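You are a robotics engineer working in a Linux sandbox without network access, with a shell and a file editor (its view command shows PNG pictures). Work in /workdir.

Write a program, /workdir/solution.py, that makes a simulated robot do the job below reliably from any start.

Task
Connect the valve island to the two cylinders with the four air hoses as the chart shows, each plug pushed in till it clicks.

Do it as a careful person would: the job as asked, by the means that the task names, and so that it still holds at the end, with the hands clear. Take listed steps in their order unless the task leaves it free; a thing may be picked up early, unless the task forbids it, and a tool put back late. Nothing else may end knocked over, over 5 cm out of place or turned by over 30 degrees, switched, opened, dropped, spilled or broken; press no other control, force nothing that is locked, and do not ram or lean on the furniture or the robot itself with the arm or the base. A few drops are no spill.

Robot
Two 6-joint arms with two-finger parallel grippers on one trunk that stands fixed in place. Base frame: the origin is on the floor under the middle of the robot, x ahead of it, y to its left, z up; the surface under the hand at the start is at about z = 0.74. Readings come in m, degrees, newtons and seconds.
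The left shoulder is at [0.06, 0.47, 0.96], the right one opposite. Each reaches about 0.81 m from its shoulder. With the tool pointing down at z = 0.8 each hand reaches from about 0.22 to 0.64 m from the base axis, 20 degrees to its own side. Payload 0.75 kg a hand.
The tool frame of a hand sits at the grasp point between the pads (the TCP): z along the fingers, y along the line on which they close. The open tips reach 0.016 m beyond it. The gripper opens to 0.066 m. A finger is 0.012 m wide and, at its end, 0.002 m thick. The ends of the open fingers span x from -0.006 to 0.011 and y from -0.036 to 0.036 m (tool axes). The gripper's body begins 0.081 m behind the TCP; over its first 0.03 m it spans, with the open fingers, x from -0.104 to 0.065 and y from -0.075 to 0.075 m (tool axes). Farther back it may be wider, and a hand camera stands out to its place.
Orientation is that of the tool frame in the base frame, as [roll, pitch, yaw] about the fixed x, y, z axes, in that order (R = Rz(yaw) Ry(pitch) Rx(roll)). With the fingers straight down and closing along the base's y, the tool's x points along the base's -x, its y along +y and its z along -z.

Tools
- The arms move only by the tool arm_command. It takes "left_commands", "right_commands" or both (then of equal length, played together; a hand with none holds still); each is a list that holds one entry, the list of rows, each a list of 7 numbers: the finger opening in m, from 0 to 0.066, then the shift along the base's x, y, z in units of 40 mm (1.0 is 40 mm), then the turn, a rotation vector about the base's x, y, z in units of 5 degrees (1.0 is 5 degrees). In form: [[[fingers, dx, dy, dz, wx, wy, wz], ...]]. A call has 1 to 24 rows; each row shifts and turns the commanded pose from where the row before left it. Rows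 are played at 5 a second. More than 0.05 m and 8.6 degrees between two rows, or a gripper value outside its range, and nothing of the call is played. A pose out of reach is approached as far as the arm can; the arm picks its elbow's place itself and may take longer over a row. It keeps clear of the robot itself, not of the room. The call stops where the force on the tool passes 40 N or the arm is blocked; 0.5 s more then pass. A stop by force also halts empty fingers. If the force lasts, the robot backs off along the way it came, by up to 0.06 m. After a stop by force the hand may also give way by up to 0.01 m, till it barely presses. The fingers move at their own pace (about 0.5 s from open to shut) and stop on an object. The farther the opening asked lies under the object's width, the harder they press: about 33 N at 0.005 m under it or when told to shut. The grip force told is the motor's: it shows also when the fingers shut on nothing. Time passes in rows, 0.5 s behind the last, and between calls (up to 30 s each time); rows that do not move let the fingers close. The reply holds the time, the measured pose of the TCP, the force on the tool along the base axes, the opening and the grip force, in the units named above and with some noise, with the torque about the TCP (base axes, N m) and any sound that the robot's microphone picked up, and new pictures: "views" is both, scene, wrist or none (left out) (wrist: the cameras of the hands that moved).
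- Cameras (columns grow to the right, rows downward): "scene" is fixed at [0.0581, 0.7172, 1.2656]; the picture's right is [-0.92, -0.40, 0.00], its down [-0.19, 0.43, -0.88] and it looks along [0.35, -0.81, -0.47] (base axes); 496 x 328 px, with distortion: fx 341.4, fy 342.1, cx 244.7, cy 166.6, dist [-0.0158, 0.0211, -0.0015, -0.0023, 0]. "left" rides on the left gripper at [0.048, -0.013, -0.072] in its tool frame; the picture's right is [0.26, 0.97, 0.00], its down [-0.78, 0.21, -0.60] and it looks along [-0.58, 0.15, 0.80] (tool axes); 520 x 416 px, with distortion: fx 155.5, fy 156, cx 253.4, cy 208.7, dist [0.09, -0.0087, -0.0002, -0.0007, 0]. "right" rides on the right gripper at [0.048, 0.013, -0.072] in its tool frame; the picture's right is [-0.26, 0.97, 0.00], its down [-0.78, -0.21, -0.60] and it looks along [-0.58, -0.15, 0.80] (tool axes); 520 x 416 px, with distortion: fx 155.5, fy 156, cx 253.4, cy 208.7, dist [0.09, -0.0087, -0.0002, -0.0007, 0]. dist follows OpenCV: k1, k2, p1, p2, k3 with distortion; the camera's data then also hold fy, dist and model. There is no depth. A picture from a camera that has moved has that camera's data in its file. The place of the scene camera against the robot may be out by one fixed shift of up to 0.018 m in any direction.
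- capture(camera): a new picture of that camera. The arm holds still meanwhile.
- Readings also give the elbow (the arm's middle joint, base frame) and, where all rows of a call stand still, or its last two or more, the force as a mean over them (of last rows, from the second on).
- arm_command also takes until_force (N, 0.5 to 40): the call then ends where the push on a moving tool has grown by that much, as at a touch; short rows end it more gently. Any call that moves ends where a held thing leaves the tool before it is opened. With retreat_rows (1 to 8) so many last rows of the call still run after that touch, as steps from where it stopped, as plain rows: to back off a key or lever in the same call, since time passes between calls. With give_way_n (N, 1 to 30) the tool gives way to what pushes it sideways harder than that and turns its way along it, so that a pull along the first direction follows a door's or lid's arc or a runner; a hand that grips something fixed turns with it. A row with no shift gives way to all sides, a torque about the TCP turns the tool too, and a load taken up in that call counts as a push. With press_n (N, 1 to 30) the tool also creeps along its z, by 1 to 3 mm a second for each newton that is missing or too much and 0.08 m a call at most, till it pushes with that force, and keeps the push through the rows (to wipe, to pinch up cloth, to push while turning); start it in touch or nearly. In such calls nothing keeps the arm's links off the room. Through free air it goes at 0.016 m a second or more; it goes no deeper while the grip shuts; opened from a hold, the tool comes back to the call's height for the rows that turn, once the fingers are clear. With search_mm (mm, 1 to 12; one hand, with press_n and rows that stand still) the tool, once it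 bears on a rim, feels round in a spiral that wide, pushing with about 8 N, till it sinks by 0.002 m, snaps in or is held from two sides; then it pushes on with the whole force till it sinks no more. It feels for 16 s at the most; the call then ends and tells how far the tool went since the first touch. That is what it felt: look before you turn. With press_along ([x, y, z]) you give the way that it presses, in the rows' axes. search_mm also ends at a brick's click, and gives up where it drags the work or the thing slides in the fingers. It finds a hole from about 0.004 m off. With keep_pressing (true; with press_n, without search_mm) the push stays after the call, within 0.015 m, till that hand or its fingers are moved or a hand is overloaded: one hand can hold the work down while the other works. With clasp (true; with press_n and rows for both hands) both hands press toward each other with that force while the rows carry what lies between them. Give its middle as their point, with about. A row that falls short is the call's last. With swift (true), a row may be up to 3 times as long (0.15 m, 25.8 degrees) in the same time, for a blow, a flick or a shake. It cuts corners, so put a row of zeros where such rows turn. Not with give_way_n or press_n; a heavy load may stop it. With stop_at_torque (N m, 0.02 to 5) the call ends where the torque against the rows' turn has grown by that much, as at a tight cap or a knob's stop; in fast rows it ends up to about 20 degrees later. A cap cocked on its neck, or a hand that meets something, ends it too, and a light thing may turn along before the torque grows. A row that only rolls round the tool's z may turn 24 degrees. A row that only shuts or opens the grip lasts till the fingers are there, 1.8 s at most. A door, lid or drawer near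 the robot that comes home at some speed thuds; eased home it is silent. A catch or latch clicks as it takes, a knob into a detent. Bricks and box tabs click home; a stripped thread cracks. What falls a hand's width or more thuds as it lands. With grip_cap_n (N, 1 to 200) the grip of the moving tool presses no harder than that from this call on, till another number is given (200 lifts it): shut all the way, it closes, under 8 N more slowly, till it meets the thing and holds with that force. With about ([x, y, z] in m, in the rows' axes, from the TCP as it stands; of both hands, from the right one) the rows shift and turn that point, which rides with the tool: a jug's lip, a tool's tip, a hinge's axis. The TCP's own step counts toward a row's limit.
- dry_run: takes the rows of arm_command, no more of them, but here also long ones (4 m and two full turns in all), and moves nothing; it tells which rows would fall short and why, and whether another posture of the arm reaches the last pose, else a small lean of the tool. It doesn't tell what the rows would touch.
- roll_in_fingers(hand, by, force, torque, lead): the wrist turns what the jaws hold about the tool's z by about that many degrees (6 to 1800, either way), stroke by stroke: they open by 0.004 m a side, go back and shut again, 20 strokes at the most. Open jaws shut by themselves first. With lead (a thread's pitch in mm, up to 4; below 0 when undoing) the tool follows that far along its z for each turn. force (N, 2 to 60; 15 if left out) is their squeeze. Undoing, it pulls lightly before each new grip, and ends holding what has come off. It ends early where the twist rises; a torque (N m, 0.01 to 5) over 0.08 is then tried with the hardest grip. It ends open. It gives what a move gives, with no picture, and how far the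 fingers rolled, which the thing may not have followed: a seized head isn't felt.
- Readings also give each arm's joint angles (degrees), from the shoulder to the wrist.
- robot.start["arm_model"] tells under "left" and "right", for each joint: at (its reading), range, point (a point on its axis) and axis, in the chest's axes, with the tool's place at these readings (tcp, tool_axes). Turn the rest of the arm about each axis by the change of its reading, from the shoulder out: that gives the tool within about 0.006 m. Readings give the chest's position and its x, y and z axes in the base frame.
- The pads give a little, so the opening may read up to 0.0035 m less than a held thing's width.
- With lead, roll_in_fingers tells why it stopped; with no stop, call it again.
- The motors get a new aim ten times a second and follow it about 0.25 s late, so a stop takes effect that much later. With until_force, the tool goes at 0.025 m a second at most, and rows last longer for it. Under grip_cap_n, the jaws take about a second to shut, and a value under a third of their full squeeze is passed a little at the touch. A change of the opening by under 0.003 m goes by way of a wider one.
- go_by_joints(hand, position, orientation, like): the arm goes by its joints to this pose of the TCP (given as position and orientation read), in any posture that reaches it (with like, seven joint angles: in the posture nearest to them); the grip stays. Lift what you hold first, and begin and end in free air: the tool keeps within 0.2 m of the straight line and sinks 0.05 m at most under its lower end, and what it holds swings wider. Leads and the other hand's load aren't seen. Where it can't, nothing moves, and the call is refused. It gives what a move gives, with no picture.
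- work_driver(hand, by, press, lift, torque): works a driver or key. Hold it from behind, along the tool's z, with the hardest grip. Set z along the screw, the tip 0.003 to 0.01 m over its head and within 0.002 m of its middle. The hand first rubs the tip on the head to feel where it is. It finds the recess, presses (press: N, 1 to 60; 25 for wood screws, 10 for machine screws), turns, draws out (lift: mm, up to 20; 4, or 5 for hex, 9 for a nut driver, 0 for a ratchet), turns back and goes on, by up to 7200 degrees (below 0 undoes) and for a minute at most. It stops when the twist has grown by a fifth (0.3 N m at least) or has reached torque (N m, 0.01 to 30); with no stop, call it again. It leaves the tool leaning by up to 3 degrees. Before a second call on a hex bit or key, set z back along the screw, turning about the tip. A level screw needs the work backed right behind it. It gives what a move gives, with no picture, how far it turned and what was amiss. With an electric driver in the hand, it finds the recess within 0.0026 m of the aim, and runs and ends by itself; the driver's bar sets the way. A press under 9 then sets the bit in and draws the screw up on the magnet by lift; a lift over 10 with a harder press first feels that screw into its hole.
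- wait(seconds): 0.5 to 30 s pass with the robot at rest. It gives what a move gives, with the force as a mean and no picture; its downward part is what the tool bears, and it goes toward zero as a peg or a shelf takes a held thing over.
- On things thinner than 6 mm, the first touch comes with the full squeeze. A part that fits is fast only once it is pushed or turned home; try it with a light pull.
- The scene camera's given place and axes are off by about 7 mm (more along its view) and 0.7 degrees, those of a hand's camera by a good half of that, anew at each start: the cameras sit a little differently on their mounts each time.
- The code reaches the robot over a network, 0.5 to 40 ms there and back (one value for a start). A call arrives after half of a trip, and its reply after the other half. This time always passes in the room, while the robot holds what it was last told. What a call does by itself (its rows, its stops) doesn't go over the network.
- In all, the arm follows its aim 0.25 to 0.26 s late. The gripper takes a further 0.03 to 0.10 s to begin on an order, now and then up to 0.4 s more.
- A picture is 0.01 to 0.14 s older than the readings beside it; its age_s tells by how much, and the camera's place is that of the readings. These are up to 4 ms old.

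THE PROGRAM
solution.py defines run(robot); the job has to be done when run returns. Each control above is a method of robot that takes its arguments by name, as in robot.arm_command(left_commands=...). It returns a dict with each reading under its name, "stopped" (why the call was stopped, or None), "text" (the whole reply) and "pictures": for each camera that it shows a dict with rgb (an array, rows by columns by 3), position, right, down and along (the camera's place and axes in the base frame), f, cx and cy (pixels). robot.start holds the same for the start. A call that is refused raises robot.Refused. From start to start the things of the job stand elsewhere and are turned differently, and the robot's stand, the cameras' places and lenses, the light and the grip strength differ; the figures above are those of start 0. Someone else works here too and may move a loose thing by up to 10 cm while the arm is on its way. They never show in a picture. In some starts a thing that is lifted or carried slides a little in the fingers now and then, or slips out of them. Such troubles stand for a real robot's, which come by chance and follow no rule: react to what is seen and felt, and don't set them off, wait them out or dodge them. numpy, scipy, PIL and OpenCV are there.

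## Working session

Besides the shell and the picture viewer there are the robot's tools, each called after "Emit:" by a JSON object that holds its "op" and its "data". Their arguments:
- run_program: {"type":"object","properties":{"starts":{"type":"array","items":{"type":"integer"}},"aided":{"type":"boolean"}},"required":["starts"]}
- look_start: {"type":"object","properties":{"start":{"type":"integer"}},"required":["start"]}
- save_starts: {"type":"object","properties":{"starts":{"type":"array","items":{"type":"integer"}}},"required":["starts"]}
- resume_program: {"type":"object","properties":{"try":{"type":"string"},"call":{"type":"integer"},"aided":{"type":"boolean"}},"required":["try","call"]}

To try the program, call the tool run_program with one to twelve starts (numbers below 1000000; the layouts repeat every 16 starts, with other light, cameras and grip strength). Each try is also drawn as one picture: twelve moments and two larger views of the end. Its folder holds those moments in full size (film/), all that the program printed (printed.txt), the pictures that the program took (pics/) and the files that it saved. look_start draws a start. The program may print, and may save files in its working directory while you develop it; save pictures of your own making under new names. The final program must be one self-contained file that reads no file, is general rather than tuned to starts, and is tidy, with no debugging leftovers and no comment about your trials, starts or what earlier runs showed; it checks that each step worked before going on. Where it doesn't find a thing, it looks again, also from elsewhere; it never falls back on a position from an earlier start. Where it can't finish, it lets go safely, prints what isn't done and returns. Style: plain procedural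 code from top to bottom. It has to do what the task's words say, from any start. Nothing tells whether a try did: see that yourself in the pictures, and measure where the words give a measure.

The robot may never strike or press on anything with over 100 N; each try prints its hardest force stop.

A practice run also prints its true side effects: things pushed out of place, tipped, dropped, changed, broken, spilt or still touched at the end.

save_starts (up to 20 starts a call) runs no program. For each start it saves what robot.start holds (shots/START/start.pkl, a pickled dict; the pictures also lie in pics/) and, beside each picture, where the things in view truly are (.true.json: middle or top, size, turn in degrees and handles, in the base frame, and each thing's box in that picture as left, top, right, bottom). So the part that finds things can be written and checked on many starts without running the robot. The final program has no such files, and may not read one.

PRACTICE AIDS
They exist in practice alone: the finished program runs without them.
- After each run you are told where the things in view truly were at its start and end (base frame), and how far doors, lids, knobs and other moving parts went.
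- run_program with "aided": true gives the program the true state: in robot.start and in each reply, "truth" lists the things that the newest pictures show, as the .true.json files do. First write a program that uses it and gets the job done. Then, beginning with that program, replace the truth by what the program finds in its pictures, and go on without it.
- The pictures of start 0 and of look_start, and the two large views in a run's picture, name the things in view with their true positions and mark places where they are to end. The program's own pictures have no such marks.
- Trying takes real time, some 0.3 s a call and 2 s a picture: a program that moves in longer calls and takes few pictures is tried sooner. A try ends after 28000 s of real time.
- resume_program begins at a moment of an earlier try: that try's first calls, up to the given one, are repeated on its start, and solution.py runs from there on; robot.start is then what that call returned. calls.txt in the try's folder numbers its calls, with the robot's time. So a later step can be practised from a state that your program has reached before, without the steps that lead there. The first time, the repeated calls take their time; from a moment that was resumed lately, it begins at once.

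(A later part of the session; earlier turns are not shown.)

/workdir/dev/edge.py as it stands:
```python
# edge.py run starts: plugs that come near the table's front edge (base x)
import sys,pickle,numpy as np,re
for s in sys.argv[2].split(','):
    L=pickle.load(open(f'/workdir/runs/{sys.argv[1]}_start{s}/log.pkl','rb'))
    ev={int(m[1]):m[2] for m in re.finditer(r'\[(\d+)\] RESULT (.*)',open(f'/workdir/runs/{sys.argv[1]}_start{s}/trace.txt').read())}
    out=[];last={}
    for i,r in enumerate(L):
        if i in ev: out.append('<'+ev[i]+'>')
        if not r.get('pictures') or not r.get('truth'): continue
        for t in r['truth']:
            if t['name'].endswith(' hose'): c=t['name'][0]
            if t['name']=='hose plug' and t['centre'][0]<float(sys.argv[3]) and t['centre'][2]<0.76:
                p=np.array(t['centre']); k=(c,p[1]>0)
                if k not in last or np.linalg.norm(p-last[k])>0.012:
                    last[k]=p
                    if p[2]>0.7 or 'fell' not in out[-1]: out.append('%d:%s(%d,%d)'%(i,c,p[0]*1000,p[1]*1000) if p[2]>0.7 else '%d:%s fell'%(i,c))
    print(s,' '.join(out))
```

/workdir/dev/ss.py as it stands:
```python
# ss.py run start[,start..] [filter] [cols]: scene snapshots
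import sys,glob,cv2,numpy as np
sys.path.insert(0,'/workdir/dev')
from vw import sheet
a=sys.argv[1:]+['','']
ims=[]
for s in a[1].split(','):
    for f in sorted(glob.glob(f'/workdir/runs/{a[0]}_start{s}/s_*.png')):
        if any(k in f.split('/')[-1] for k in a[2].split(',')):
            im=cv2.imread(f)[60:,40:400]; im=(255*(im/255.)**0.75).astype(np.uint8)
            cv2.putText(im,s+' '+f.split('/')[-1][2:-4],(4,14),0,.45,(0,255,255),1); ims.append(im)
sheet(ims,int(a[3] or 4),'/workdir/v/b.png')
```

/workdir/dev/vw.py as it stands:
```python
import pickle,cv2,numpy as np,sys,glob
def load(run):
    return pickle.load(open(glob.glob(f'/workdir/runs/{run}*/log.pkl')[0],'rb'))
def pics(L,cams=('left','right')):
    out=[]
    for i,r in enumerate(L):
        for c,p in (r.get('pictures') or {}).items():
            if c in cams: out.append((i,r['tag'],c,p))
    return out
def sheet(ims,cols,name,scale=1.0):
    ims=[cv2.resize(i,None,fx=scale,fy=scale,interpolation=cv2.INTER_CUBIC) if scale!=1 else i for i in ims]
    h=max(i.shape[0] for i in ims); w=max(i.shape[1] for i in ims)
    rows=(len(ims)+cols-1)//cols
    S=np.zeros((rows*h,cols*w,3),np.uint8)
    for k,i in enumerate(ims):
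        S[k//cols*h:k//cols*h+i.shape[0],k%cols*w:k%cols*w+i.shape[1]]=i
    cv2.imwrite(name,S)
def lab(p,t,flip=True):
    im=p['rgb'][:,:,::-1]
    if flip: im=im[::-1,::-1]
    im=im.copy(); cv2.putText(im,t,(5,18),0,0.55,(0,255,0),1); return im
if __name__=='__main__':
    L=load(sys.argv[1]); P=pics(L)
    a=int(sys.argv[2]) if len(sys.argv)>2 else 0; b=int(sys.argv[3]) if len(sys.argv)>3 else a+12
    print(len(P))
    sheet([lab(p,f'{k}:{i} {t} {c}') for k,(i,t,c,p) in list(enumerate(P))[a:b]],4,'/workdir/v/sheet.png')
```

Emit:
{"op": "run_program", "data": {"starts": [208,217,226,235,244,253,262,271,280,289,298,303], "aided": true}}

```text
start 208: the program ran to its end; ended at 817 s after 606 calls; force stops 0; side effects: none; picture: runs/036_start208/film.png
truly, at the start (base frame, m): blue hose middle [0.417, -0.058, 0.744]; hose plug middle [0.418, 0.232, 0.748], turned 0.0 degrees; hose plug middle [0.417, -0.348, 0.748], turned 180.0 degrees; yellow hose middle [0.346, 0.045, 0.748]; hose plug middle [0.324, 0.318, 0.748], turned 20.0 degrees; blue hose middle [0.355, -0.09, 0.746]; hose plug middle [0.286, 0.19, 0.748], turned 21.0 degrees; hose plug middle [0.37, -0.377, 0.748], turned 171.0 degrees; yellow hose middle [0.301, -0.003, 0.744]; hose plug middle [0.384, 0.274, 0.748], turned -14.0 degrees; hose plug middle [0.26, -0.285, 0.748], turned -177.0 degrees; air line chart middle [0.726, 0.056, 0.898], turned -97.0 degrees
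truly, at the end (base frame, m): blue hose middle [0.313, 0.087, 0.761]; hose plug middle [0.455, 0.18, 0.788], turned -90.0 degrees; hose plug middle [0.455, -0.026, 0.788], turned -90.0 degrees; yellow hose middle [0.342, 0.132, 0.773]; hose plug middle [0.455, 0.33, 0.788], turned -91.0 degrees; hose plug middle [0.455, -0.066, 0.788], turned -90.0 degrees; blue hose middle [0.315, -0.055, 0.766]; hose plug middle [0.455, 0.066, 0.788], turned -90.0 degrees; hose plug middle [0.455, -0.18, 0.788], turned -90.0 degrees; yellow hose middle [0.333, -0.153, 0.762]; hose plug middle [0.455, 0.026, 0.788], turned -90.0 degrees; hose plug middle [0.455, -0.33, 0.788], turned -90.0 degrees
Setback: the fingers missed the plug
All eight plugs have clicked in.
calls 515 real 1576 s

start 217: the program ran to its end; ended at 756 s after 497 calls; force stops 0; side effects: none; picture: runs/036_start217/film.png
truly, at the start (base frame, m): blue hose middle [0.456, -0.017, 0.745]; hose plug middle [0.501, 0.268, 0.748], turned 1.0 degrees; hose plug middle [0.393, -0.3, 0.748], turned 169.0 degrees; yellow hose middle [0.423, 0.16, 0.745]; hose plug middle [0.479, 0.444, 0.748], turned -7.0 degrees; hose plug middle [0.383, -0.127, 0.748], turned 179.0 degrees; blue hose middle [0.426, 0.048, 0.746]; hose plug middle [0.442, 0.337, 0.748], turned -5.0 degrees; hose plug middle [0.441, -0.241, 0.748], turned -180.0 degrees; yellow hose middle [0.309, 0.097, 0.744]; hose plug middle [0.3, 0.387, 0.748], turned 2.0 degrees; hose plug middle [0.318, -0.193, 0.748], turned -178.0 degrees
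truly, at the end (base frame, m): blue hose middle [0.366, -0.016, 0.761]; hose plug middle [0.505, 0.116, 0.788], turned -90.0 degrees; hose plug middle [0.505, -0.13, 0.788], turned -90.0 degrees; yellow hose middle [0.394, 0.181, 0.766]; hose plug middle [0.505, 0.38, 0.788], turned -90.0 degrees; hose plug middle [0.505, -0.016, 0.788], turned -90.0 degrees; blue hose middle [0.362, 0.128, 0.762]; hose plug middle [0.505, 0.23, 0.788], turned -90.0 degrees; hose plug middle [0.505, 0.024, 0.788], turned -90.0 degrees; yellow hose middle [0.381, -0.102, 0.77]; hose plug middle [0.505, 0.076, 0.788], turned -90.0 degrees; hose plug middle [0.505, -0.28, 0.788], turned -90.0 degrees
Setback: the plug sat badly in the fingers
Setback: the plug sat badly in the fingers
All eight plugs have clicked in.
calls 452 real 1390 s

start 226: the program ran to its end; ended at 715 s after 477 calls; force stops 0; side effects: none; picture: runs/036_start226/film.png
truly, at the start (base frame, m): blue hose middle [0.46, 0.085, 0.745]; hose plug middle [0.422, 0.371, 0.748], turned 18.0 degrees; hose plug middle [0.469, -0.205, 0.748], turned -179.0 degrees; yellow hose middle [0.444, 0.191, 0.744]; hose plug middle [0.476, 0.479, 0.748], turned -3.0 degrees; hose plug middle [0.41, -0.097, 0.748], turned 174.0 degrees; blue hose middle [0.362, 0.072, 0.744]; hose plug middle [0.36, 0.362, 0.748], turned 1.0 degrees; hose plug middle [0.365, -0.218, 0.748], turned -179.0 degrees; yellow hose middle [0.311, -0.021, 0.744]; hose plug middle [0.331, 0.268, 0.748], turned -4.0 degrees; hose plug middle [0.291, -0.31, 0.748], turned 176.0 degrees
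truly, at the end (base frame, m): blue hose middle [0.396, 0.028, 0.76]; hose plug middle [0.505, 0.116, 0.788], turned -91.0 degrees; hose plug middle [0.505, -0.13, 0.788], turned -90.0 degrees; yellow hose middle [0.394, 0.174, 0.763]; hose plug middle [0.505, 0.38, 0.788], turned -90.0 degrees; hose plug middle [0.505, -0.016, 0.788], turned -90.0 degrees; blue hose middle [0.362, 0.124, 0.761]; hose plug middle [0.505, 0.23, 0.788], turned -91.0 degrees; hose plug middle [0.505, 0.024, 0.788], turned -89.0 degrees; yellow hose middle [0.383, -0.104, 0.764]; hose plug middle [0.504, 0.076, 0.788], turned -90.0 degrees; hose plug middle [0.505, -0.28, 0.788], turned -89.0 degrees
Setback: the plug sat badly in the fingers
All eight plugs have clicked in.
calls 434 real 1366 s

start 235: the program ran to its end; ended at 660 s after 444 calls; force stops 0; side effects: none; picture: runs/036_start235/film.png
truly, at the start (base frame, m): blue hose middle [0.458, -0.168, 0.744]; hose plug middle [0.444, 0.122, 0.748], turned 1.0 degrees; hose plug middle [0.476, -0.457, 0.748], turned -176.0 degrees; yellow hose middle [0.407, -0.037, 0.744]; hose plug middle [0.399, 0.252, 0.748], turned 2.0 degrees; hose plug middle [0.415, -0.327, 0.748], turned -178.0 degrees; blue hose middle [0.428, 0.057, 0.744]; hose plug middle [0.424, 0.347, 0.748], turned 1.0 degrees; hose plug middle [0.432, -0.233, 0.748], turned -179.0 degrees; yellow hose middle [0.293, 0.016, 0.744]; hose plug middle [0.307, 0.306, 0.748], turned -3.0 degrees; hose plug middle [0.278, -0.273, 0.748], turned 177.0 degrees
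truly, at the end (base frame, m): blue hose middle [0.367, -0.121, 0.759]; hose plug middle [0.505, 0.016, 0.788], turned -90.0 degrees; hose plug middle [0.505, -0.23, 0.788], turned -89.0 degrees; yellow hose middle [0.394, 0.079, 0.764]; hose plug middle [0.505, 0.28, 0.788], turned -90.0 degrees; hose plug middle [0.505, -0.116, 0.788], turned -91.0 degrees; blue hose middle [0.362, 0.027, 0.763]; hose plug middle [0.505, 0.13, 0.788], turned -91.0 degrees; hose plug middle [0.505, -0.076, 0.788], turned -90.0 degrees; yellow hose middle [0.381, -0.202, 0.77]; hose plug middle [0.505, -0.024, 0.788], turned -90.0 degrees; hose plug middle [0.505, -0.38, 0.788], turned -90.0 degrees
All eight plugs have clicked in.
calls 403 real 1148 s

start 244: the program ran to its end; ended at 655 s after 457 calls; force stops 0; side effects: none; picture: runs/036_start244/film.png
truly, at the start (base frame, m): blue hose middle [0.424, 0.092, 0.744]; hose plug middle [0.426, 0.382, 0.748], turned 0.0 degrees; hose plug middle [0.422, -0.198, 0.748], turned 180.0 degrees; yellow hose middle [0.321, 0.075, 0.745]; hose plug middle [0.337, 0.362, 0.748], turned -1.0 degrees; hose plug middle [0.237, -0.194, 0.748], turned 147.0 degrees; blue hose middle [0.392, -0.043, 0.744]; hose plug middle [0.374, 0.246, 0.748], turned 3.0 degrees; hose plug middle [0.409, -0.333, 0.748], turned -177.0 degrees; yellow hose middle [0.319, -0.023, 0.744]; hose plug middle [0.281, 0.265, 0.748], turned 7.0 degrees; hose plug middle [0.367, -0.309, 0.748], turned -172.0 degrees; air line chart middle [0.727, -0.099, 0.898], turned -79.0 degrees
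truly, at the end (base frame, m): blue hose middle [0.317, -0.068, 0.76]; hose plug middle [0.455, 0.066, 0.788], turned -90.0 degrees; hose plug middle [0.455, -0.18, 0.788], turned -89.0 degrees; yellow hose middle [0.331, -0.148, 0.77]; hose plug middle [0.455, -0.33, 0.788], turned -90.0 degrees; blue hose middle [0.312, 0.081, 0.762]; hose plug middle [0.455, 0.18, 0.788], turned -91.0 degrees; hose plug middle [0.455, -0.026, 0.788], turned -90.0 degrees; yellow hose middle [0.344, 0.128, 0.767]; hose plug middle [0.455, 0.33, 0.788], turned -89.0 degrees; hose plug middle [0.455, -0.066, 0.788], turned -90.0 degrees
All eight plugs have clicked in.
calls 410 real 1306 s

start 253: the program ran to its end; ended at 762 s after 525 calls; force stops 0; side effects: none; picture: runs/036_start253/film.png
truly, at the start (base frame, m): blue hose middle [0.459, -0.063, 0.745]; hose plug middle [0.403, 0.219, 0.748], turned 24.0 degrees; hose plug middle [0.475, -0.352, 0.748], turned -177.0 degrees; yellow hose middle [0.439, 0.039, 0.744]; hose plug middle [0.459, 0.329, 0.748], turned -2.0 degrees; hose plug middle [0.427, -0.251, 0.748], turned 178.0 degrees; blue hose middle [0.38, -0.095, 0.744]; hose plug middle [0.329, 0.191, 0.748], turned 10.0 degrees; hose plug middle [0.43, -0.38, 0.748], turned -170.0 degrees; yellow hose middle [0.307, -0.015, 0.744]; hose plug middle [0.303, 0.275, 0.748], turned 1.0 degrees; hose plug middle [0.311, -0.305, 0.748], turned -179.0 degrees
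truly, at the end (base frame, m): blue hose middle [0.396, -0.068, 0.76]; hose plug middle [0.505, 0.017, 0.788], turned -92.0 degrees; hose plug middle [0.505, -0.23, 0.788], turned -90.0 degrees; yellow hose middle [0.394, 0.074, 0.764]; hose plug middle [0.505, 0.28, 0.788], turned -89.0 degrees; hose plug middle [0.505, -0.116, 0.788], turned -91.0 degrees; blue hose middle [0.362, 0.026, 0.762]; hose plug middle [0.505, 0.13, 0.788], turned -91.0 degrees; hose plug middle [0.505, -0.076, 0.788], turned -90.0 degrees; yellow hose middle [0.382, -0.202, 0.764]; hose plug middle [0.505, -0.024, 0.788], turned -91.0 degrees; hose plug middle [0.505, -0.38, 0.788], turned -90.0 degrees
Setback: the plug sat badly in the fingers
All eight plugs have clicked in.
calls 477 real 1462 s

start 262: the program ran to its end; ended at 1176 s after 748 calls; force stops 0; side effects: none; picture: runs/036_start262/film.png
truly, at the start (base frame, m): blue hose middle [0.429, -0.027, 0.744]; hose plug middle [0.428, 0.263, 0.748], turned 0.0 degrees; hose plug middle [0.431, -0.317, 0.748], turned -180.0 degrees; yellow hose middle [0.354, 0.076, 0.744]; hose plug middle [0.367, 0.365, 0.748], turned -2.0 degrees; hose plug middle [0.342, -0.214, 0.748], turned 177.0 degrees; blue hose middle [0.321, -0.08, 0.744]; hose plug middle [0.314, 0.21, 0.748], turned 1.0 degrees; hose plug middle [0.328, -0.37, 0.748], turned -179.0 degrees; yellow hose middle [0.24, 0.099, 0.744]; hose plug middle [0.244, 0.389, 0.748], turned -1.0 degrees; hose plug middle [0.237, -0.191, 0.748], turned 179.0 degrees
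truly, at the end (base frame, m): blue hose middle [0.312, 0.084, 0.762]; yellow hose middle [0.334, -0.151, 0.763]; hose plug middle [0.455, 0.026, 0.788], turned -90.0 degrees; hose plug middle [0.455, -0.33, 0.788], turned -90.0 degrees; blue hose middle [0.324, -0.072, 0.769]; hose plug middle [0.454, 0.066, 0.788], turned 87.0 degrees; hose plug middle [0.455, -0.18, 0.788], turned 88.0 degrees; yellow hose middle [0.312, 0.07, 0.772]; hose plug middle [0.165, 0.23, 0.72], turned 95.0 degrees; hose plug middle [0.455, -0.066, 0.788], turned -89.0 degrees
Setback: the plug slipped out of the fingers
Setback: the plug sat badly in the fingers
Setback: the plug slipped out of the fingers
Setback: a plug was no longer where it had been seen
Setback: a plug was no longer where it had been seen
Setback: a plug was no longer where it had been seen
Setback: a plug was no longer where it had been seen
Setback: a plug was no longer where it had been seen
Setback: a plug was no longer where it had been seen
Setback: a plug was no longer where it had been seen
Not connected: GATE IN
calls 649 real 2035 s

start 271: the program ran to its end; ended at 800 s after 574 calls; force stops 0; side effects: none; picture: runs/036_start271/film.png
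truly, at the start (base frame, m): blue hose middle [0.4, -0.089, 0.744]; hose plug middle [0.399, 0.201, 0.748], turned 0.0 degrees; hose plug middle [0.402, -0.38, 0.748], turned -180.0 degrees; yellow hose middle [0.368, 0.074, 0.744]; hose plug middle [0.399, 0.362, 0.748], turned -6.0 degrees; hose plug middle [0.337, -0.214, 0.748], turned 174.0 degrees; blue hose middle [0.281, -0.083, 0.744]; hose plug middle [0.282, 0.207, 0.748], turned 0.0 degrees; hose plug middle [0.282, -0.373, 0.748], turned -179.0 degrees; yellow hose middle [0.284, 0.105, 0.746]; hose plug middle [0.238, 0.383, 0.748], turned -1.0 degrees; hose plug middle [0.434, -0.127, 0.748], turned -132.0 degrees; air line chart middle [0.749, -0.097, 0.898], turned -88.0 degrees
truly, at the end (base frame, m): blue hose middle [0.318, -0.074, 0.76]; hose plug middle [0.455, 0.066, 0.788], turned -90.0 degrees; hose plug middle [0.455, -0.18, 0.788], turned -89.0 degrees; yellow hose middle [0.335, -0.134, 0.77]; hose plug middle [0.455, 0.026, 0.788], turned -90.0 degrees; hose plug middle [0.455, -0.33, 0.788], turned -91.0 degrees; blue hose middle [0.313, 0.075, 0.762]; hose plug middle [0.455, 0.18, 0.788], turned -90.0 degrees; hose plug middle [0.455, -0.026, 0.788], turned -89.0 degrees; yellow hose middle [0.343, 0.125, 0.774]; hose plug middle [0.455, 0.33, 0.788], turned -89.0 degrees; hose plug middle [0.455, -0.066, 0.788], turned -90.0 degrees
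Setback: the plug sat badly in the fingers
All eight plugs have clicked in.
calls 496 real 1516 s

start 280: the program ran to its end; ended at 759 s after 532 calls; force stops 0; side effects: none; picture: runs/036_start280/film.png
truly, at the start (base frame, m): blue hose middle [0.412, 0.061, 0.746]; hose plug middle [0.377, 0.348, 0.748], turned 10.0 degrees; hose plug middle [0.424, -0.228, 0.748], turned 179.0 degrees; yellow hose middle [0.382, 0.084, 0.745]; hose plug middle [0.412, 0.372, 0.748], turned 0.0 degrees; hose plug middle [0.309, -0.196, 0.748], turned 163.0 degrees; blue hose middle [0.348, 0.124, 0.746]; hose plug middle [0.317, 0.412, 0.748], turned 6.0 degrees; hose plug middle [0.384, -0.164, 0.748], turned -171.0 degrees; yellow hose middle [0.248, 0.021, 0.744]; hose plug middle [0.231, 0.311, 0.748], turned 3.0 degrees; hose plug middle [0.265, -0.268, 0.748], turned -177.0 degrees; air line chart middle [0.749, -0.047, 0.898], turned -96.0 degrees
truly, at the end (base frame, m): blue hose middle [0.345, 0.028, 0.76]; hose plug middle [0.455, -0.13, 0.788], turned -90.0 degrees; yellow hose middle [0.344, 0.173, 0.764]; hose plug middle [0.455, 0.38, 0.788], turned -89.0 degrees; hose plug middle [0.455, -0.016, 0.788], turned -90.0 degrees; blue hose middle [0.311, 0.129, 0.762]; hose plug middle [0.455, 0.23, 0.788], turned -145.0 degrees; hose plug middle [0.455, 0.024, 0.788], turned -88.0 degrees; yellow hose middle [0.333, -0.102, 0.764]; hose plug middle [0.455, 0.076, 0.788], turned -90.0 degrees; hose plug middle [0.455, -0.28, 0.788], turned -90.0 degrees
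Setback: the plug sat badly in the fingers
All eight plugs have clicked in.
calls 467 real 1382 s

start 289: the program ran to its end; ended at 670 s after 464 calls; force stops 0; side effects: none; picture: runs/036_start289/film.png
truly, at the start (base frame, m): blue hose middle [0.411, -0.099, 0.744]; hose plug middle [0.409, 0.19, 0.748], turned -5.0 degrees; hose plug middle [0.432, -0.388, 0.748], turned -175.0 degrees; yellow hose middle [0.374, 0.083, 0.744]; hose plug middle [0.394, 0.372, 0.748], turned -5.0 degrees; hose plug middle [0.357, -0.206, 0.748], turned 176.0 degrees; blue hose middle [0.311, 0.024, 0.744]; hose plug middle [0.302, 0.314, 0.748], turned 2.0 degrees; hose plug middle [0.32, -0.266, 0.748], turned -178.0 degrees; yellow hose middle [0.258, 0.041, 0.744]; hose plug middle [0.238, 0.33, 0.748], turned 4.0 degrees; hose plug middle [0.277, -0.249, 0.748], turned -176.0 degrees
truly, at the end (base frame, m): blue hose middle [0.316, -0.064, 0.76]; hose plug middle [0.455, 0.066, 0.788], turned -90.0 degrees; hose plug middle [0.455, -0.18, 0.788], turned -89.0 degrees; yellow hose middle [0.344, 0.13, 0.765]; hose plug middle [0.455, 0.33, 0.788], turned -90.0 degrees; hose plug middle [0.455, -0.066, 0.788], turned -90.0 degrees; blue hose middle [0.312, 0.076, 0.763]; hose plug middle [0.455, 0.18, 0.788], turned -91.0 degrees; hose plug middle [0.455, -0.026, 0.788], turned -90.0 degrees; yellow hose middle [0.33, -0.151, 0.77]; hose plug middle [0.455, 0.026, 0.788], turned -90.0 degrees; hose plug middle [0.455, -0.33, 0.788], turned -90.0 degrees
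All eight plugs have clicked in.
calls 413 real 1284 s

start 298: the program ran to its end; ended at 948 s after 632 calls; force stops 0; side effects: none; picture: runs/036_start298/film.png
truly, at the start (base frame, m): blue hose middle [0.447, -0.05, 0.744]; hose plug middle [0.444, 0.24, 0.748], turned 0.0 degrees; hose plug middle [0.449, -0.34, 0.748], turned -180.0 degrees; yellow hose middle [0.482, 0.174, 0.744]; hose plug middle [0.479, 0.464, 0.748], turned 1.0 degrees; hose plug middle [0.486, -0.116, 0.748], turned -179.0 degrees; blue hose middle [0.35, 0.02, 0.745]; hose plug middle [0.263, 0.288, 0.748], turned 33.0 degrees; hose plug middle [0.371, -0.267, 0.748], turned -178.0 degrees; yellow hose middle [0.337, 0.092, 0.744]; hose plug middle [0.367, 0.381, 0.748], turned -6.0 degrees; hose plug middle [0.311, -0.197, 0.748], turned 175.0 degrees
truly, at the end (base frame, m): blue hose middle [0.365, -0.005, 0.761]; hose plug middle [0.504, 0.116, 0.788], turned -90.0 degrees; hose plug middle [0.505, -0.13, 0.788], turned -89.0 degrees; yellow hose middle [0.397, 0.187, 0.761]; hose plug middle [0.505, 0.38, 0.788], turned -90.0 degrees; hose plug middle [0.505, -0.016, 0.788], turned -90.0 degrees; blue hose middle [0.361, 0.126, 0.763]; hose plug middle [0.505, 0.23, 0.788], turned -91.0 degrees; hose plug middle [0.505, 0.024, 0.788], turned -89.0 degrees; yellow hose middle [0.381, -0.103, 0.766]; hose plug middle [0.505, 0.076, 0.788], turned -90.0 degrees; hose plug middle [0.505, -0.28, 0.788], turned -89.0 degrees
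Setback: the valve island was not found
Setback: the valve island was not found
Setback: the valve island was not found
Setback: the fingers missed the plug
Setback: the fingers missed the plug
Setback: the fingers missed the plug
All eight plugs have clicked in.
calls 568 real 1660 s

start 303: the program ran to its end; ended at 857 s after 602 calls; force stops 0; side effects: none; picture: runs/036_start303/film.png
truly, at the start (base frame, m): blue hose middle [0.4, -0.089, 0.744]; hose plug middle [0.399, 0.201, 0.748], turned 0.0 degrees; hose plug middle [0.402, -0.38, 0.748], turned -180.0 degrees; yellow hose middle [0.368, 0.074, 0.744]; hose plug middle [0.399, 0.362, 0.748], turned -6.0 degrees; hose plug middle [0.337, -0.214, 0.748], turned 174.0 degrees; blue hose middle [0.281, -0.083, 0.744]; hose plug middle [0.282, 0.207, 0.748], turned 0.0 degrees; hose plug middle [0.282, -0.373, 0.748], turned -179.0 degrees; yellow hose middle [0.284, 0.105, 0.746]; hose plug middle [0.238, 0.383, 0.748], turned -1.0 degrees; hose plug middle [0.434, -0.127, 0.748], turned -132.0 degrees
truly, at the end (base frame, m): blue hose middle [0.317, -0.071, 0.76]; hose plug middle [0.455, -0.18, 0.788], turned -89.0 degrees; yellow hose middle [0.336, -0.134, 0.771]; hose plug middle [0.455, -0.33, 0.788], turned -91.0 degrees; blue hose middle [0.312, 0.077, 0.763]; hose plug middle [0.455, 0.18, 0.788], turned -91.0 degrees; hose plug middle [0.454, -0.026, 0.788], turned -90.0 degrees; yellow hose middle [0.346, 0.127, 0.77]; hose plug middle [0.455, 0.33, 0.788], turned -90.0 degrees; hose plug middle [0.455, -0.066, 0.788], turned -89.0 degrees
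Setback: the plug slipped out of the fingers
Setback: the plug sat badly in the fingers
Setback: the plug sat badly in the fingers
All eight plugs have clicked in.
calls 521 real 1600 s
```

```bash
cd /workdir; python dev/edge.py 036 262 0.27; grep -v "creep\|lower\|  rig\|push\|sees\|seen \[\|seat\| try" runs/036_start262/trace.txt | cut -c1-150 | head -90; ls runs/036_start262
```

```text
262 0:y(244,389) 0:y(237,-191) <1B> 157:y(267,-192) 200:b(265,450) <2A> <2B> <1A> 453:y(181,216) <GATE OUT> <PUSHER OUT> <PUSHER IN> 547:y(165,230)
[1] left eye [ 49.3 -12.4 -73. ] 0.973 rig [-141.2  167.9  200.6] 0.995 5.63
[1] right eye [ 43.8  15.  -65.8] 0.96 rig [-139.3 -167.9  196.6] 0.996 4.3
[3] right take yellow [-234.9 -191.4    8.7] -90.2 lean -16 room [30.  9.] berth -0.08 0.191
[14]   down [-0.4 -0.4  0.5] F[ 4  4 -1] seen z 11.3 dip 1
[15]   grasped [25.5  0.   6.1] off [-0.6 -0.7  0.6] 0.0048
[17] stopped: stopped in row 11 (right hand): the held thing left the tool; the commanded pose is now the measured one
[17] FAILED the plug slipped out of the fingers
[29] right take yellow [-128.1 -214.1    7.8] -92.4 lean 0 room [30.  19.6] berth -0.11 0.214
[38]   down [0.8 1.  1.7] F[1 2 0] seen z 10.0 dip 0
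[39]   grasped [-2.4 -0.  11. ] off [0.8 1.1 1.8] 0.0168
[43]   drawn 0.41 y(-119 168 7.8 y85 q2.6 m0.7) [array([30., 30.])]
[57] left take yellow [-113.7  171.8    8.4] 85.6 lean 0 room [30. 30.] berth -0.11 0.172
[66]   down [ 0.8 -2.  -0.7] F[ 3 -4  5] seen z 9.7 dip 1
[67]   grasped [-3.8 -0.  11.3] off [-1.7 -2.4 -0.5] 0.0168
[70] left held [-2.5  0.2  9.5] tilt 11.0 yaw 0.5 roll -0 boot 0.84 metal 0.72 tip 1.49 w 16.8 reach 13.7
[84] RESULT 1B
[90] left take yellow [-228.2  385.6    8.4] 90.2 lean -12 room [30. 30.] berth -0.15 0.386
[99]   down [ 0.5 -0.5  0.6] F[-1 -1  0] seen z 9.4 dip -4
[100]   grasped [-1.2  0.  14.7] off [ 1.6 -0.1  0.6] 0.0147
[116] left take blue [-40.7 267.1   8.6] 89.9 lean 9.81 room [30. 30.] berth -0.06 0.267
[126]   down [ 1.8 -1.1 -0.2] F[0 1 0] seen z 9.4 dip -1
[127]   grasped [-3.   0.  13.3] off [ 2.5 -1.5 -0.1] 0.0162
[130]   drawn 0.41 b(-49 -154 7.9 y-76 q2.6 m0.7) [array([30., 30.])]
[144] right take blue [ -51.2 -156.2    8.1] -76.1 lean 2.93 room [30. 30.] berth -0.06 0.156
[153]   down [2.  1.6 3.6] F[-1 -1  0] seen z 9.6 dip 1
[154]   grasped [-2.4 -0.  11.6] off [2.2 1.6 3.6] 0.0168
[157] right held [-2.  -0.3 14.5] tilt 13.8 yaw 0.5 roll -1 boot 0.90 metal 0.44 tip 1.22 w 16.5 reach 16.7
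[157] FAILED the plug sat badly in the fingers
[185]   drawn 0.419 b(-61 -150 9.7 y-80 q2.2 m0.7) [array([30., 30.])]
[187] right take blue [ -61.5 -155.4    8.2] -80.7 lean 0 room [30. 30.] berth -0.06 0.155
[196]   down [0.5 0.1 0.5] F[1 1 0] seen z 10.3 dip 4
[197]   grasped [-1.4 -0.  10.4] off [0.7 0.3 0.6] 0.0168
[200] right held [-1.2 -0.1 10.1] tilt 15.8 yaw -0.5 roll 0 boot 0.84 metal 0.64 tip 1.01 w 16.8 reach 16.5
[215] RESULT 2A
[227]   drawn 0.41 y(-205 -191 7.9 y-94 q2.4 m0.7) [array([ 8.6, 30. ])]
[229] right take yellow [-207.5 -192.     7.7] -95.9 lean -4 room [ 8.6 30. ] berth -0.11 0.192
[240]   down [-0.7 -0.4  0.7] F[2 3 3] seen z 10.5 dip -1
[241]   grasped [25.3 -0.   4.4] off [ 0.1 -0.7  0.5] 0.0048
[255] right take yellow [-128.8 -197.9    8.3] -87.2 lean 0 room [ 8.5 17.5] berth -0.08 0.198
[263]   down [1.4 1.9 5.5] F[1 1 3] seen z 10.6 dip -2
[264]   grasped [-3.  -0.  11.5] off [1.8 2.  5.8] 0.0165
[266] FAILED the plug slipped out of the fingers
[267] stopped: stopped in row 2 (right hand): the held thing left the tool; the commanded pose is now the measured one
[278]   drawn 0.41 y(-140 -196 7.8 y-97 q2.3 m0.6) [array([11.9,  8.6])]
[280] right take yellow [-140.7 -202.1    7.6] -84.2 lean 0 room [ 8.6 10. ] berth -0.09 0.202
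[288]   down [-0.5 -1.5  3.5] F[1 1 2] seen z 8.0 dip -3
[289]   grasped [26.1  0.   2.1] off [-0.8 -1.5  3.6] 0.0051
[302] FAILED a plug was no longer where it had been seen
[312]   drawn 0.41 y(-115 -195 7.9 y-84 q2.3 m0.8) [array([11.5, 30. ])]
[314] right take yellow [-119.3 -198.     7.9] -82.3 lean 0 room [ 8.5 30. ] berth -0.15 0.198
[322]   down [-0.8 -1.7  1.4] F[2 4 5] seen z 9.8 dip -1
[323]   grasped [26.   0.   2.9] off [-1.7 -1.3  1.4] 0.0045
[336] right take yellow [-152.9 -198.8    8.2] -91.2 lean 0 room [ 8.7 30. ] berth -0.09 0.199
[343]   down [ 1.4 -0.6  6.5] F[-4 -4  3] seen z 10.3 dip -2
[344]   grasped [-1.3 -0.  11.1] off [2.1 0.2 6.8] 0.0168
[347] right held [ 0.7 -0.1 15.6] tilt 15.2 yaw 0.0 roll 2 boot 0.91 metal 0.69 tip 1.29 w 16.5 reach 15.7
[367]   boot [9.2 0.4 1.4] 0.0123
[370] RESULT 2B
[378]   drawn 0.343 b(-183 229 7.8 y80 q2.4 m0.7) [array([8.9, 9.4])]
[380] left take blue [-178.8  231.     7.8] 79.3 lean 0 room [8.6 9.6] berth -0.13 0.231
[387]   down [-1.4  1.6  3.2] F[-2  2  4] seen z 11.8 dip -3
[388]   grasped [25.7 -0.   2.3] off [-0.7  1.3  3.4] 0.0045
[402] left take blue [-133.8  235.2    8.1] 78.1 lean 0 room [14.5 30. ] berth -0.11 0.235
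[412]   down [ 2.  -1.3  0.4] F[ 0  1 -2] seen z 9.5 dip -0
[413]   grasped [-2.5  0.  11. ] off [ 2.4 -1.8  0.4] 0.0168
[416] left held [-0.9  0.2  9.7] tilt 9.7 yaw 0.6 roll 4 boot 0.93 metal 0.68 tip 1.51 w 16.5 reach 11.2
[431] RESULT 1A
[440] left take blue [-170.1  458.4    8.6] 97.4 lean 0 room [30. 30.] berth -0.15 0.458
[449]   down [ 0.3 -0.1 -0.7] F[ 1 -2  2] seen z 9.9 dip 0
[450]   grasped [-0.7  0.  10.6] off [ 0.4  0.5 -0.5] 0.0168
[453] left held [-0.9  0.1  9.2] tilt 12.5 yaw -0.0 roll -0 boot 0.92 metal 0.72 tip 1.63 w 16.8 reach 13.3
[467] RESULT GATE OUT
[476] right take blue [-123.  -388.     8.8] -76.4 lean 0 room [30. 30.] berth -0.13 0.388
[484]   down [1.1 0.9 1. ] F[-3 -1 -1] seen z 9.9 dip -4
[485]   grasped [-1.7 -0.  11.4] off [1.4 1.  1.1] 0.0168
[488] right held [-2.2 -0.2 11.3] tilt 16.2 yaw -0.7 roll 1 boot 0.86 metal 0.73 tip 1.03 w 16.8 reach 18.2
[503] RESULT PUSHER OUT
[512] right take yellow [ -72.7 -431.5    7.4] -71.3 lean 0 room [30. 30.] berth -0.07 0.432
[520]   down [0.3 0.3 1.2] F[-3 -1  3] seen z 9.0 dip 1
[521]   grasped [-0.9 -0.  10.6] off [1.4 0.1 1.4] 0.0168
[524] right held [-2.1 -0.2 11. ] tilt 14.7 yaw -0.4 roll -2 boot 0.85 metal 0.63 tip 1.49 w 16.8 reach 16.7
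[539] RESULT PUSHER IN
[554] FAILED a plug was no longer where it had been seen
[571] FAILED a plug was no longer where it had been seen
[574] SHORT 3
[588] FAILED a plug was no longer where it had been seen
[605] FAILED a plug was no longer where it had been seen
[624] FAILED a plug was no longer where it had been seen
[641] FAILED a plug was no longer where it had been seen
[645] SHORT 2
calls.txt
film
film.png
log.pkl
pics
printed.txt
s_025_fail.png
s_088_1B.png
s_178_fail.png
s_219_2A.png
s_274_fail.png
s_308_fail.png
s_374_2B.png
s_435_1A.png
s_471_GATEOUT.png
s_507_PUSHEROUT.png
s_543_PUSHERIN.png
s_560_fail.png
s_579_fail.png
s_594_fail.png
s_613_fail.png
s_632_fail.png
s_649_fail.png
solution.py
trace.txt
```

```bash
cd /workdir; head -36 runs/036_start298/trace.txt | cut -c1-130; grep -B14 "missed" runs/036_start298/trace.txt runs/036_start208/trace.txt -h | cut -c1-170
```

```text
[1] left eye [ 49.  -11.9 -81.9] 0.898 rig [-193.2  123.5  187.3] 0.971 1.33
[1] right eye [ 48.7   8.7 -74.1] 0.897 rig [-193.1 -216.9  194.5] 0.963 0.701
[2] left eye [ 49.1 -12.  -82. ] 0.983 rig [-226.2   83.9  181.6] 0.932 0.188
[2] right eye [ 48.8   8.7 -74.3] 0.965 rig [-203.2  -38.5  184. ] 0.783 0.322
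[3] left eye [ 49.  -12.  -81.9] 0.969 rig [-177.5  167.3  191.8] 0.993 1.26
[3] right eye [ 48.7   8.7 -74.1] 0.972 rig [-168.4 -261.4  195.5] 0.965 0.842
[4] left eye [ 49. -12. -82.] 0.925 rig [-241.7  154.1  190. ] 0.969 1.02
[4] right eye [ 48.7   8.7 -74.1] 0.974 rig [-237.7 -242.3  197.2] 0.968 0.823
[4] FAILED the valve island was not found
[11] left eye [ 46.4  -8.7 -73.8] 0.781 rig [-200.9  123.3  183.8] 0.94 1.2
[11] right eye [ 42.2   8.5 -54.8] 0.782 rig [-214.8 -215.3  186.8] 0.952 0.276
[12] left eye [ 49.1 -12.  -82.2] 0.863 rig [-233.5  103.4  188. ] 0.924 0.148
[12] right eye [ 48.8   8.8 -74.4] 0.857 rig [-202.2  -30.2  187.8] 0.777 0.4
[13] left eye [ 49.  -12.  -82.1] 0.915 rig [-174.4  172.   191. ] 0.992 1.84
[13] right eye [ 48.7   8.8 -74.2] 0.89 rig [-167.7 -263.1  195.7] 0.976 0.969
[14] left eye [ 49.  -12.  -82.1] 0.937 rig [-265.3  329.3  189.4] 0.973 0.194
[14] right eye [ 48.7   8.8 -74.1] 0.891 rig [-237.5 -243.6  194.9] 0.966 0.709
[14] FAILED the valve island was not found
[21] left eye [ 46.3  -8.7 -73.7] 0.721 rig [-205.   117.8  183.3] 0.954 0.963
[21] right eye [ 42.2   8.5 -54.9] 0.772 rig [-215.3 -214.8  187.2] 0.956 0.233
[22] left eye [ 49.  -11.9 -82. ] 0.928 rig [-223.2   77.   185.9] 0.949 0.0937
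[22] right eye [ 48.8   8.7 -74.4] 0.87 rig [-204.4  -28.   189.9] 0.782 0.341
[23] left eye [ 49.  -11.9 -82. ] 0.967 rig [-174.7  169.3  191.1] 0.993 1.6
[23] right eye [ 48.8   8.7 -74.2] 0.918 rig [-167.2 -262.8  196.8] 0.954 0.999
[24] left eye [ 49. -12. -82.] 0.965 rig [-266.2  328.9  191.4] 0.968 0.168
[24] right eye [ 48.8   8.7 -74.3] 0.929 rig [-237.1 -244.4  195.5] 0.984 0.853
[24] FAILED the valve island was not found
[31] left eye [ 42.5 -11.3 -62.5] 0.701 rig [-213.2  122.3  187.6] 0.911 1.06
[31] right eye [ 42.2   8.6 -54.8] 0.8 rig [-214.9 -214.9  186.6] 0.956 0.312
[32] left eye [ 49.  -11.9 -82.2] 0.919 rig [-219.3   79.9  186.6] 0.94 0.201
[32] right eye [ 48.9   8.8 -74.4] 0.853 rig [-226.6  -31.6  188.3] 0.812 0.479
[33] left eye [ 49.  -11.9 -82.1] 0.951 rig [-174.5  172.4  189.3] 0.992 1.8
[33] right eye [ 48.8   8.8 -74.2] 0.91 rig [-166.5 -261.3  194.2] 0.992 1.02
[34]       right sees b(-67 -384 7.7 y-86 q2.2 m0.5) b(-145 -312 7.8 y-85 q2.1 m0.4) y(-205 -242 7.7 y-90 q2.2 m0.3)
[35]       right sees b(-145 -318 7.8 y-87 q2.2 m0.5) b(-66 -392 7.7 y-90 q2.0 m0.5) y(-206 -248 7.7 y-92 q2.2 m0.3) y(-23 -162 8.
[36]       right sees b(-145 -307 7.9 y-87 q2.4 m0.6) b(-65 -380 7.7 y-85 q2.2 m0.3)
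[125]     lower [-0.3  0.4  4.1] F[-4  0  4]
[126]     lower [0.3 0.2 2. ] F[-4  0  4]
[127]     lower [ 0.6  0.4 -1.2] F[-4  1  3]
[128]     lower [ 0.8  0.5 -2.8] F[-6  0 10]
[129]     lower [ 1.2  0.6 -3. ] F[-8 -2 22]
[134]   rig [ 1.3 -2.  -0.6] [ 0.2 -0.9 -0.8] edge 0.975 ring 0.725 all 158
[135]       right sees b(-184 -177 8.2 y-86 q2.2 m0.3)
[135] right take blue [-184.2 -177.1    8.2] -86.9 lean 0 room [30.   9.1] berth -0.15 0.177
[136]       right sees b(-183 -175 10.8 y-87 q2.4 m0.5)
[138]     lower [ 1.1  0.9 16.1] F[ 3  4 -2]
[139]     lower [ 1.   0.9 14.2] F[3 4 0]
[140]     lower [ 1.   1.1 12.7] F[3 3 1]
[141]   down [ 0.8  0.8 12.2] F[ 4  6 -3] seen z 10.8 dip 2
[142]   grasped [24.3 -0.   4.9] off [ 0.8  0.7 12.3] 0
[142] FAILED the fingers missed the plug
--
[177]     lower [-0.  -0.1 12.2] F[-1  0  2]
[178]     lower [-0.  -0.1  8.6] F[0 0 2]
[179]     lower [-0.3 -0.2  5.1] F[1 1 3]
[180]     lower [-0.1 -0.3  2.4] F[0 0 2]
[181]     lower [-0.2 -0.1  0.7] F[-1  0  7]
[182]     lower [-0.1 -0.1  0.7] F[-3 -3 13]
[187]       right sees b(-150 -179 8.1 y-86 q2.1 m0.2)
[187] right take blue [-150.4 -179.6    8.1] -86.5 lean 0 room [30. 30.] berth -0.15 0.18
[188]       right sees b(-149 -177 7.4 y-89 q2.3 m0.3)
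[190]     lower [ 1.   1.6 15.1] F[ 4  5 -2]
[191]     lower [ 1.   1.1 13.6] F[2 3 0]
[192]     lower [ 0.9  0.9 11.9] F[1 2 1]
[193]   down [ 1.   1.  11.6] F[ 0  0 -2] seen z 7.4 dip 15
[194]   grasped [-5.3 -0.   8.5] off [ 2.3  3.7 19.8] 0
[194] FAILED the fingers missed the plug
--
[328]     lower [-0.6 -0.3 11.4] F[-4 -3  3]
[329]     lower [-0.6 -0.1  7.5] F[-3 -3  3]
[330]     lower [-0.3 -0.3  4.9] F[-4 -3  3]
[331]     lower [-0.1  0.1  1.9] F[-4 -3  2]
[332]     lower [0.1 0.  1.4] F[-9 -6 14]
[337]   rig [ 3.1 -2.1  1.4] [-0.5 -0.6 -0.1] edge 0.921 ring 0.843 all 160
[338]       left sees b(-96 196 7.8 y94 q2.2 m0.5)
[338] left take blue [-96.1 196.3   7.8] 95 lean 0 room [30.   8.6] berth -0.12 0.196
[339]       left sees b(-95 193 8.4 y94 q2.4 m0.6) y(-86 218 0.8 y93 q1.3 m0.2)
[341]     lower [ 0.1  0.3 16.1] F[ 6 -5 -2]
[342]     lower [ 1.6 -1.1 15.5] F[ 2 -2  2]
[343]     lower [ 2.2 -1.2 14.4] F[ 1 -2  2]
[344]   down [ 1.9 -0.7 13.4] F[ 6 -5 -3] seen z 8.4 dip 1
[345]   grasped [24.3  0.   4.7] off [ 1.8 -0.6 13.6] 0
[345] FAILED the fingers missed the plug
--
[179]       left sees b(-192 482 7.9 y97 q2.5 m0.7) b(-163 201 7.7 y95 q2.3 m0.7) b(-127 189 7.8 y21 q1.2 m0.0) y(-138 381 7.8 y89 q2.6 m0.8)
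[180]       right sees b(-95 -368 7.7 y-78 q2.5 m0.6) y(-176 -417 7.7 y-94 q2.6 m0.8) y(-156 -191 9.5 y-75 q2.6 m0.7) y(-173 -149 7.8 y129 q1.1 m0.1)
[181]       left sees b(-74 3 7.7 y101 q1.3 m0.2) b(-135 203 7.8 y62 q1.0 m0.0) y(-139 377 7.7 y89 q2.7 m0.8)
[182]       right sees b(-91 -376 7.6 y-76 q2.5 m0.7) y(-154 -203 7.9 y-80 q2.1 m0.3) y(-172 -428 7.6 y-95 q1.9 m0.3) y(93 -103 8.0 y-65 q1.6 m0.3) y(107 -67 7.6 y22 q1.5
[182]   drawn 0.41 y(-154 -203 7.9 y-80 q2.1 m0.3) [array([8.6, 8.6])]
[183]   rig [-1.2 -1.6 -3.4] [-0.3 -0.6 -0.5] edge 0.97 ring 0.988 all 177
[184]       right sees b(-94 -352 7.9 y81 q2.0 m0.2) y(-152 -208 7.5 y-76 q2.1 m0.6) y(-162 -232 7.8 y-87 q1.3 m0.2) y(-178 -177 7.8 y175 q1.2 m0.0)
[184] right take yellow [-152.9 -208.4    7.5] -76.4 lean 0 room [8.6 8.8] berth -0.1 0.208
[185]       right sees y(-151 -213 2.6 y-79 q1.9 m0.3) y(-176 -177 12.4 y176 q1.3 m0.0) y(-179 -212 3.0 y175 q1.1 m0.0)
[187]     lower [-1.1 -0.2 13.4] F[1 1 2]
[188]     lower [-0.6 -1.1 10.4] F[-5 -2 11]
[189]     lower [-0.3 -1.1 10.3] F[-6 -3 18]
[190]   down [-0.4 -1.2 10.5] F[-1  0  0] seen z 2.6 dip -2
[191]   grasped [25.9  0.   2.6] off [-0.2 -1.4 10.5] 0
[191] FAILED the fingers missed the plug
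```

```bash
cd /workdir; python dev/ss.py 036 262 "" 4 >/dev/null; python - <<'E'
import pickle,numpy as np
L=pickle.load(open('/workdir/runs/036_start262/log.pkl','rb'))
last=None
for i,r in enumerate(L):
    if not r.get('pictures') or not r.get('truth'): continue
    T=r['truth']; out=[]
    for t in T:
        if t['name'].endswith(' hose'): c=t['name'][0]
        if t['name']=='hose plug' and t['centre'][1]>0.1 and 200<i<560: out.append('%s(%d,%d,%d)'%(c,*(np.array(t['centre'])*1000)))
    if out and out!=last: print(i,*out); last=out
E
```

```text
201 b(270,457,749) b(314,211,748) y(325,386,748)
204 b(269,457,749) b(314,211,748) y(325,386,748)
220 b(271,458,749) b(313,212,748) y(325,386,748)
254 b(271,459,749) b(311,210,748) y(325,378,748)
275 b(271,459,749) b(311,210,748) y(324,376,748)
302 b(271,460,749) b(310,203,750) y(324,377,748)
336 b(272,462,749) b(309,202,749) y(323,378,748)
347 b(273,465,748) b(300,216,749) y(331,395,748)
348 b(273,465,748) b(283,225,750) y(332,395,748)
351 b(272,465,748) b(285,226,749) y(330,395,749)
375 b(271,465,748) b(289,227,749) y(324,396,748)
402 b(272,464,749) b(335,230,748) y(315,402,748)
416 b(302,455,748) y(303,311,750)
417 b(302,455,748) y(299,309,750)
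436 b(302,455,748) y(297,309,750)
453 b(378,186,797) y(181,216,724)
454 b(417,178,788) y(172,220,728)
457 b(435,180,788) y(172,220,728)
472 b(455,180,788)
547 b(455,180,788) y(165,230,720)
548 b(455,180,788)
554 b(455,180,788) y(165,230,720)
```

View /workdir/v/b.png

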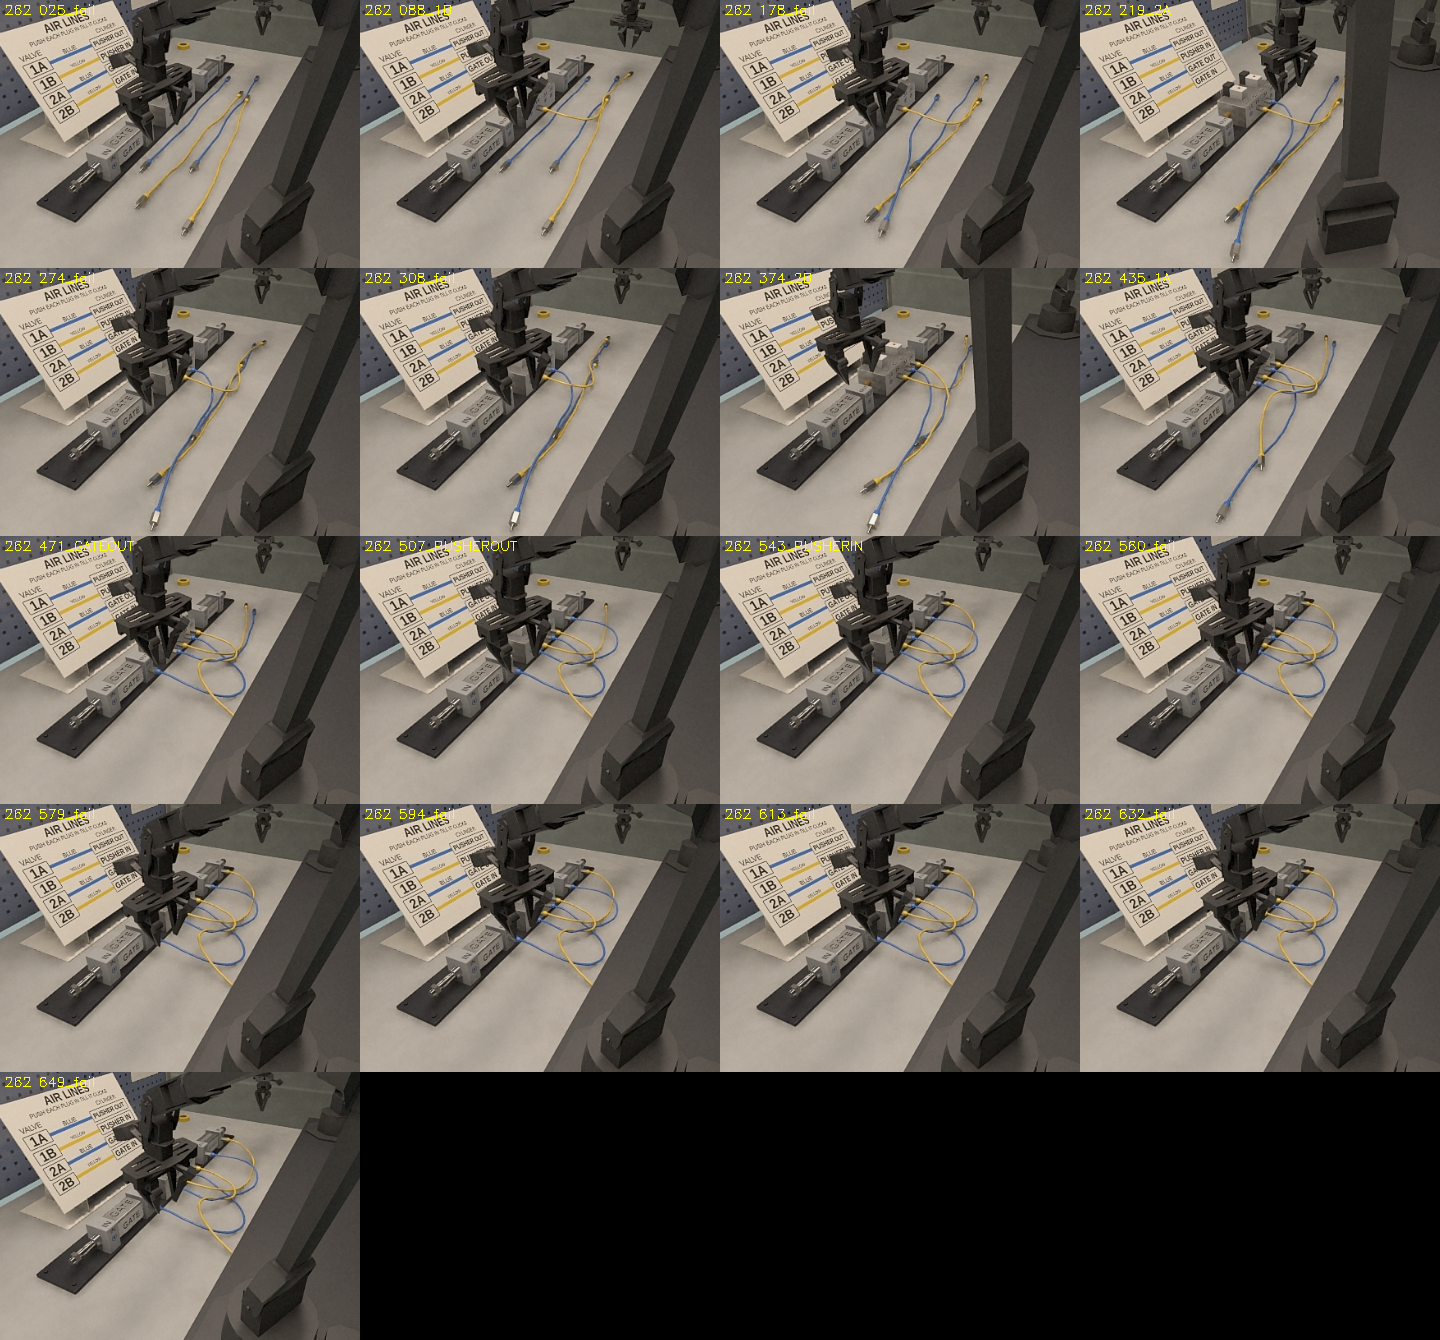

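```bash
cd /workdir; python - <<'E'
import pickle,glob,numpy as np,re
for f in sorted(glob.glob('runs/0[123]*_start*/log.pkl')):
    if f<'runs/014': continue
    try: L=pickle.load(open(f,'rb'))
    except Exception as e: continue
    out=[];last=None
    for i,r in enumerate(L):
        if not r.get('pictures') or not r.get('truth'): continue
        for t in r['truth']:
            if t['name'].endswith(' hose'): c=t['name'][0]
            if 'hose' in t['name'] and (t['centre'][2]<0.738):
                p=np.array(t['centre'])
                if last is None or np.linalg.norm(p-last)>0.02:
                    last=p; out.append('%d:%s%s(%d,%d,%d)'%(i,c,'P' if 'plug' in t['name'] else 'H',*(p*1000)))
    if out: print(f[5:-8],len(L),*out[:7])
    del L
E
```

```text
018_start2 522 369:bH(234,182,711) 369:yH(257,-39,4) 369:yP(341,236,8) 369:yP(125,-295,8) 370:bH(247,178,724) 370:yH(257,-39,4) 370:yP(341,236,8)
020_start0 281 203:yP(166,-107,728) 219:yP(177,-82,730) 248:yH(256,156,731) 256:yH(243,195,724) 257:yP(147,67,537) 258:yH(244,194,724) 261:yP(148,66,537)
026_start28 358 153:yH(251,17,723) 153:yP(142,81,534) 156:yH(249,15,721) 156:yP(131,99,529) 165:yH(229,14,694) 165:yP(161,92,467) 166:yH(211,-8,659)
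026_start31 495 231:yH(234,9,689) 231:yP(156,89,467) 232:yH(225,-12,684) 232:yP(135,-89,456) 253:yH(224,8,679) 407:yP(132,1,440) 408:yH(224,9,680)
035_start175 364 262:yH(180,-2,600) 350:yH(100,138,84) 350:yP(204,69,59) 351:yH(100,138,84) 351:yP(204,69,59) 352:yH(100,138,84) 352:yP(204,69,59)
036_start262 650 453:yP(181,216,724) 547:yP(165,230,720)
```

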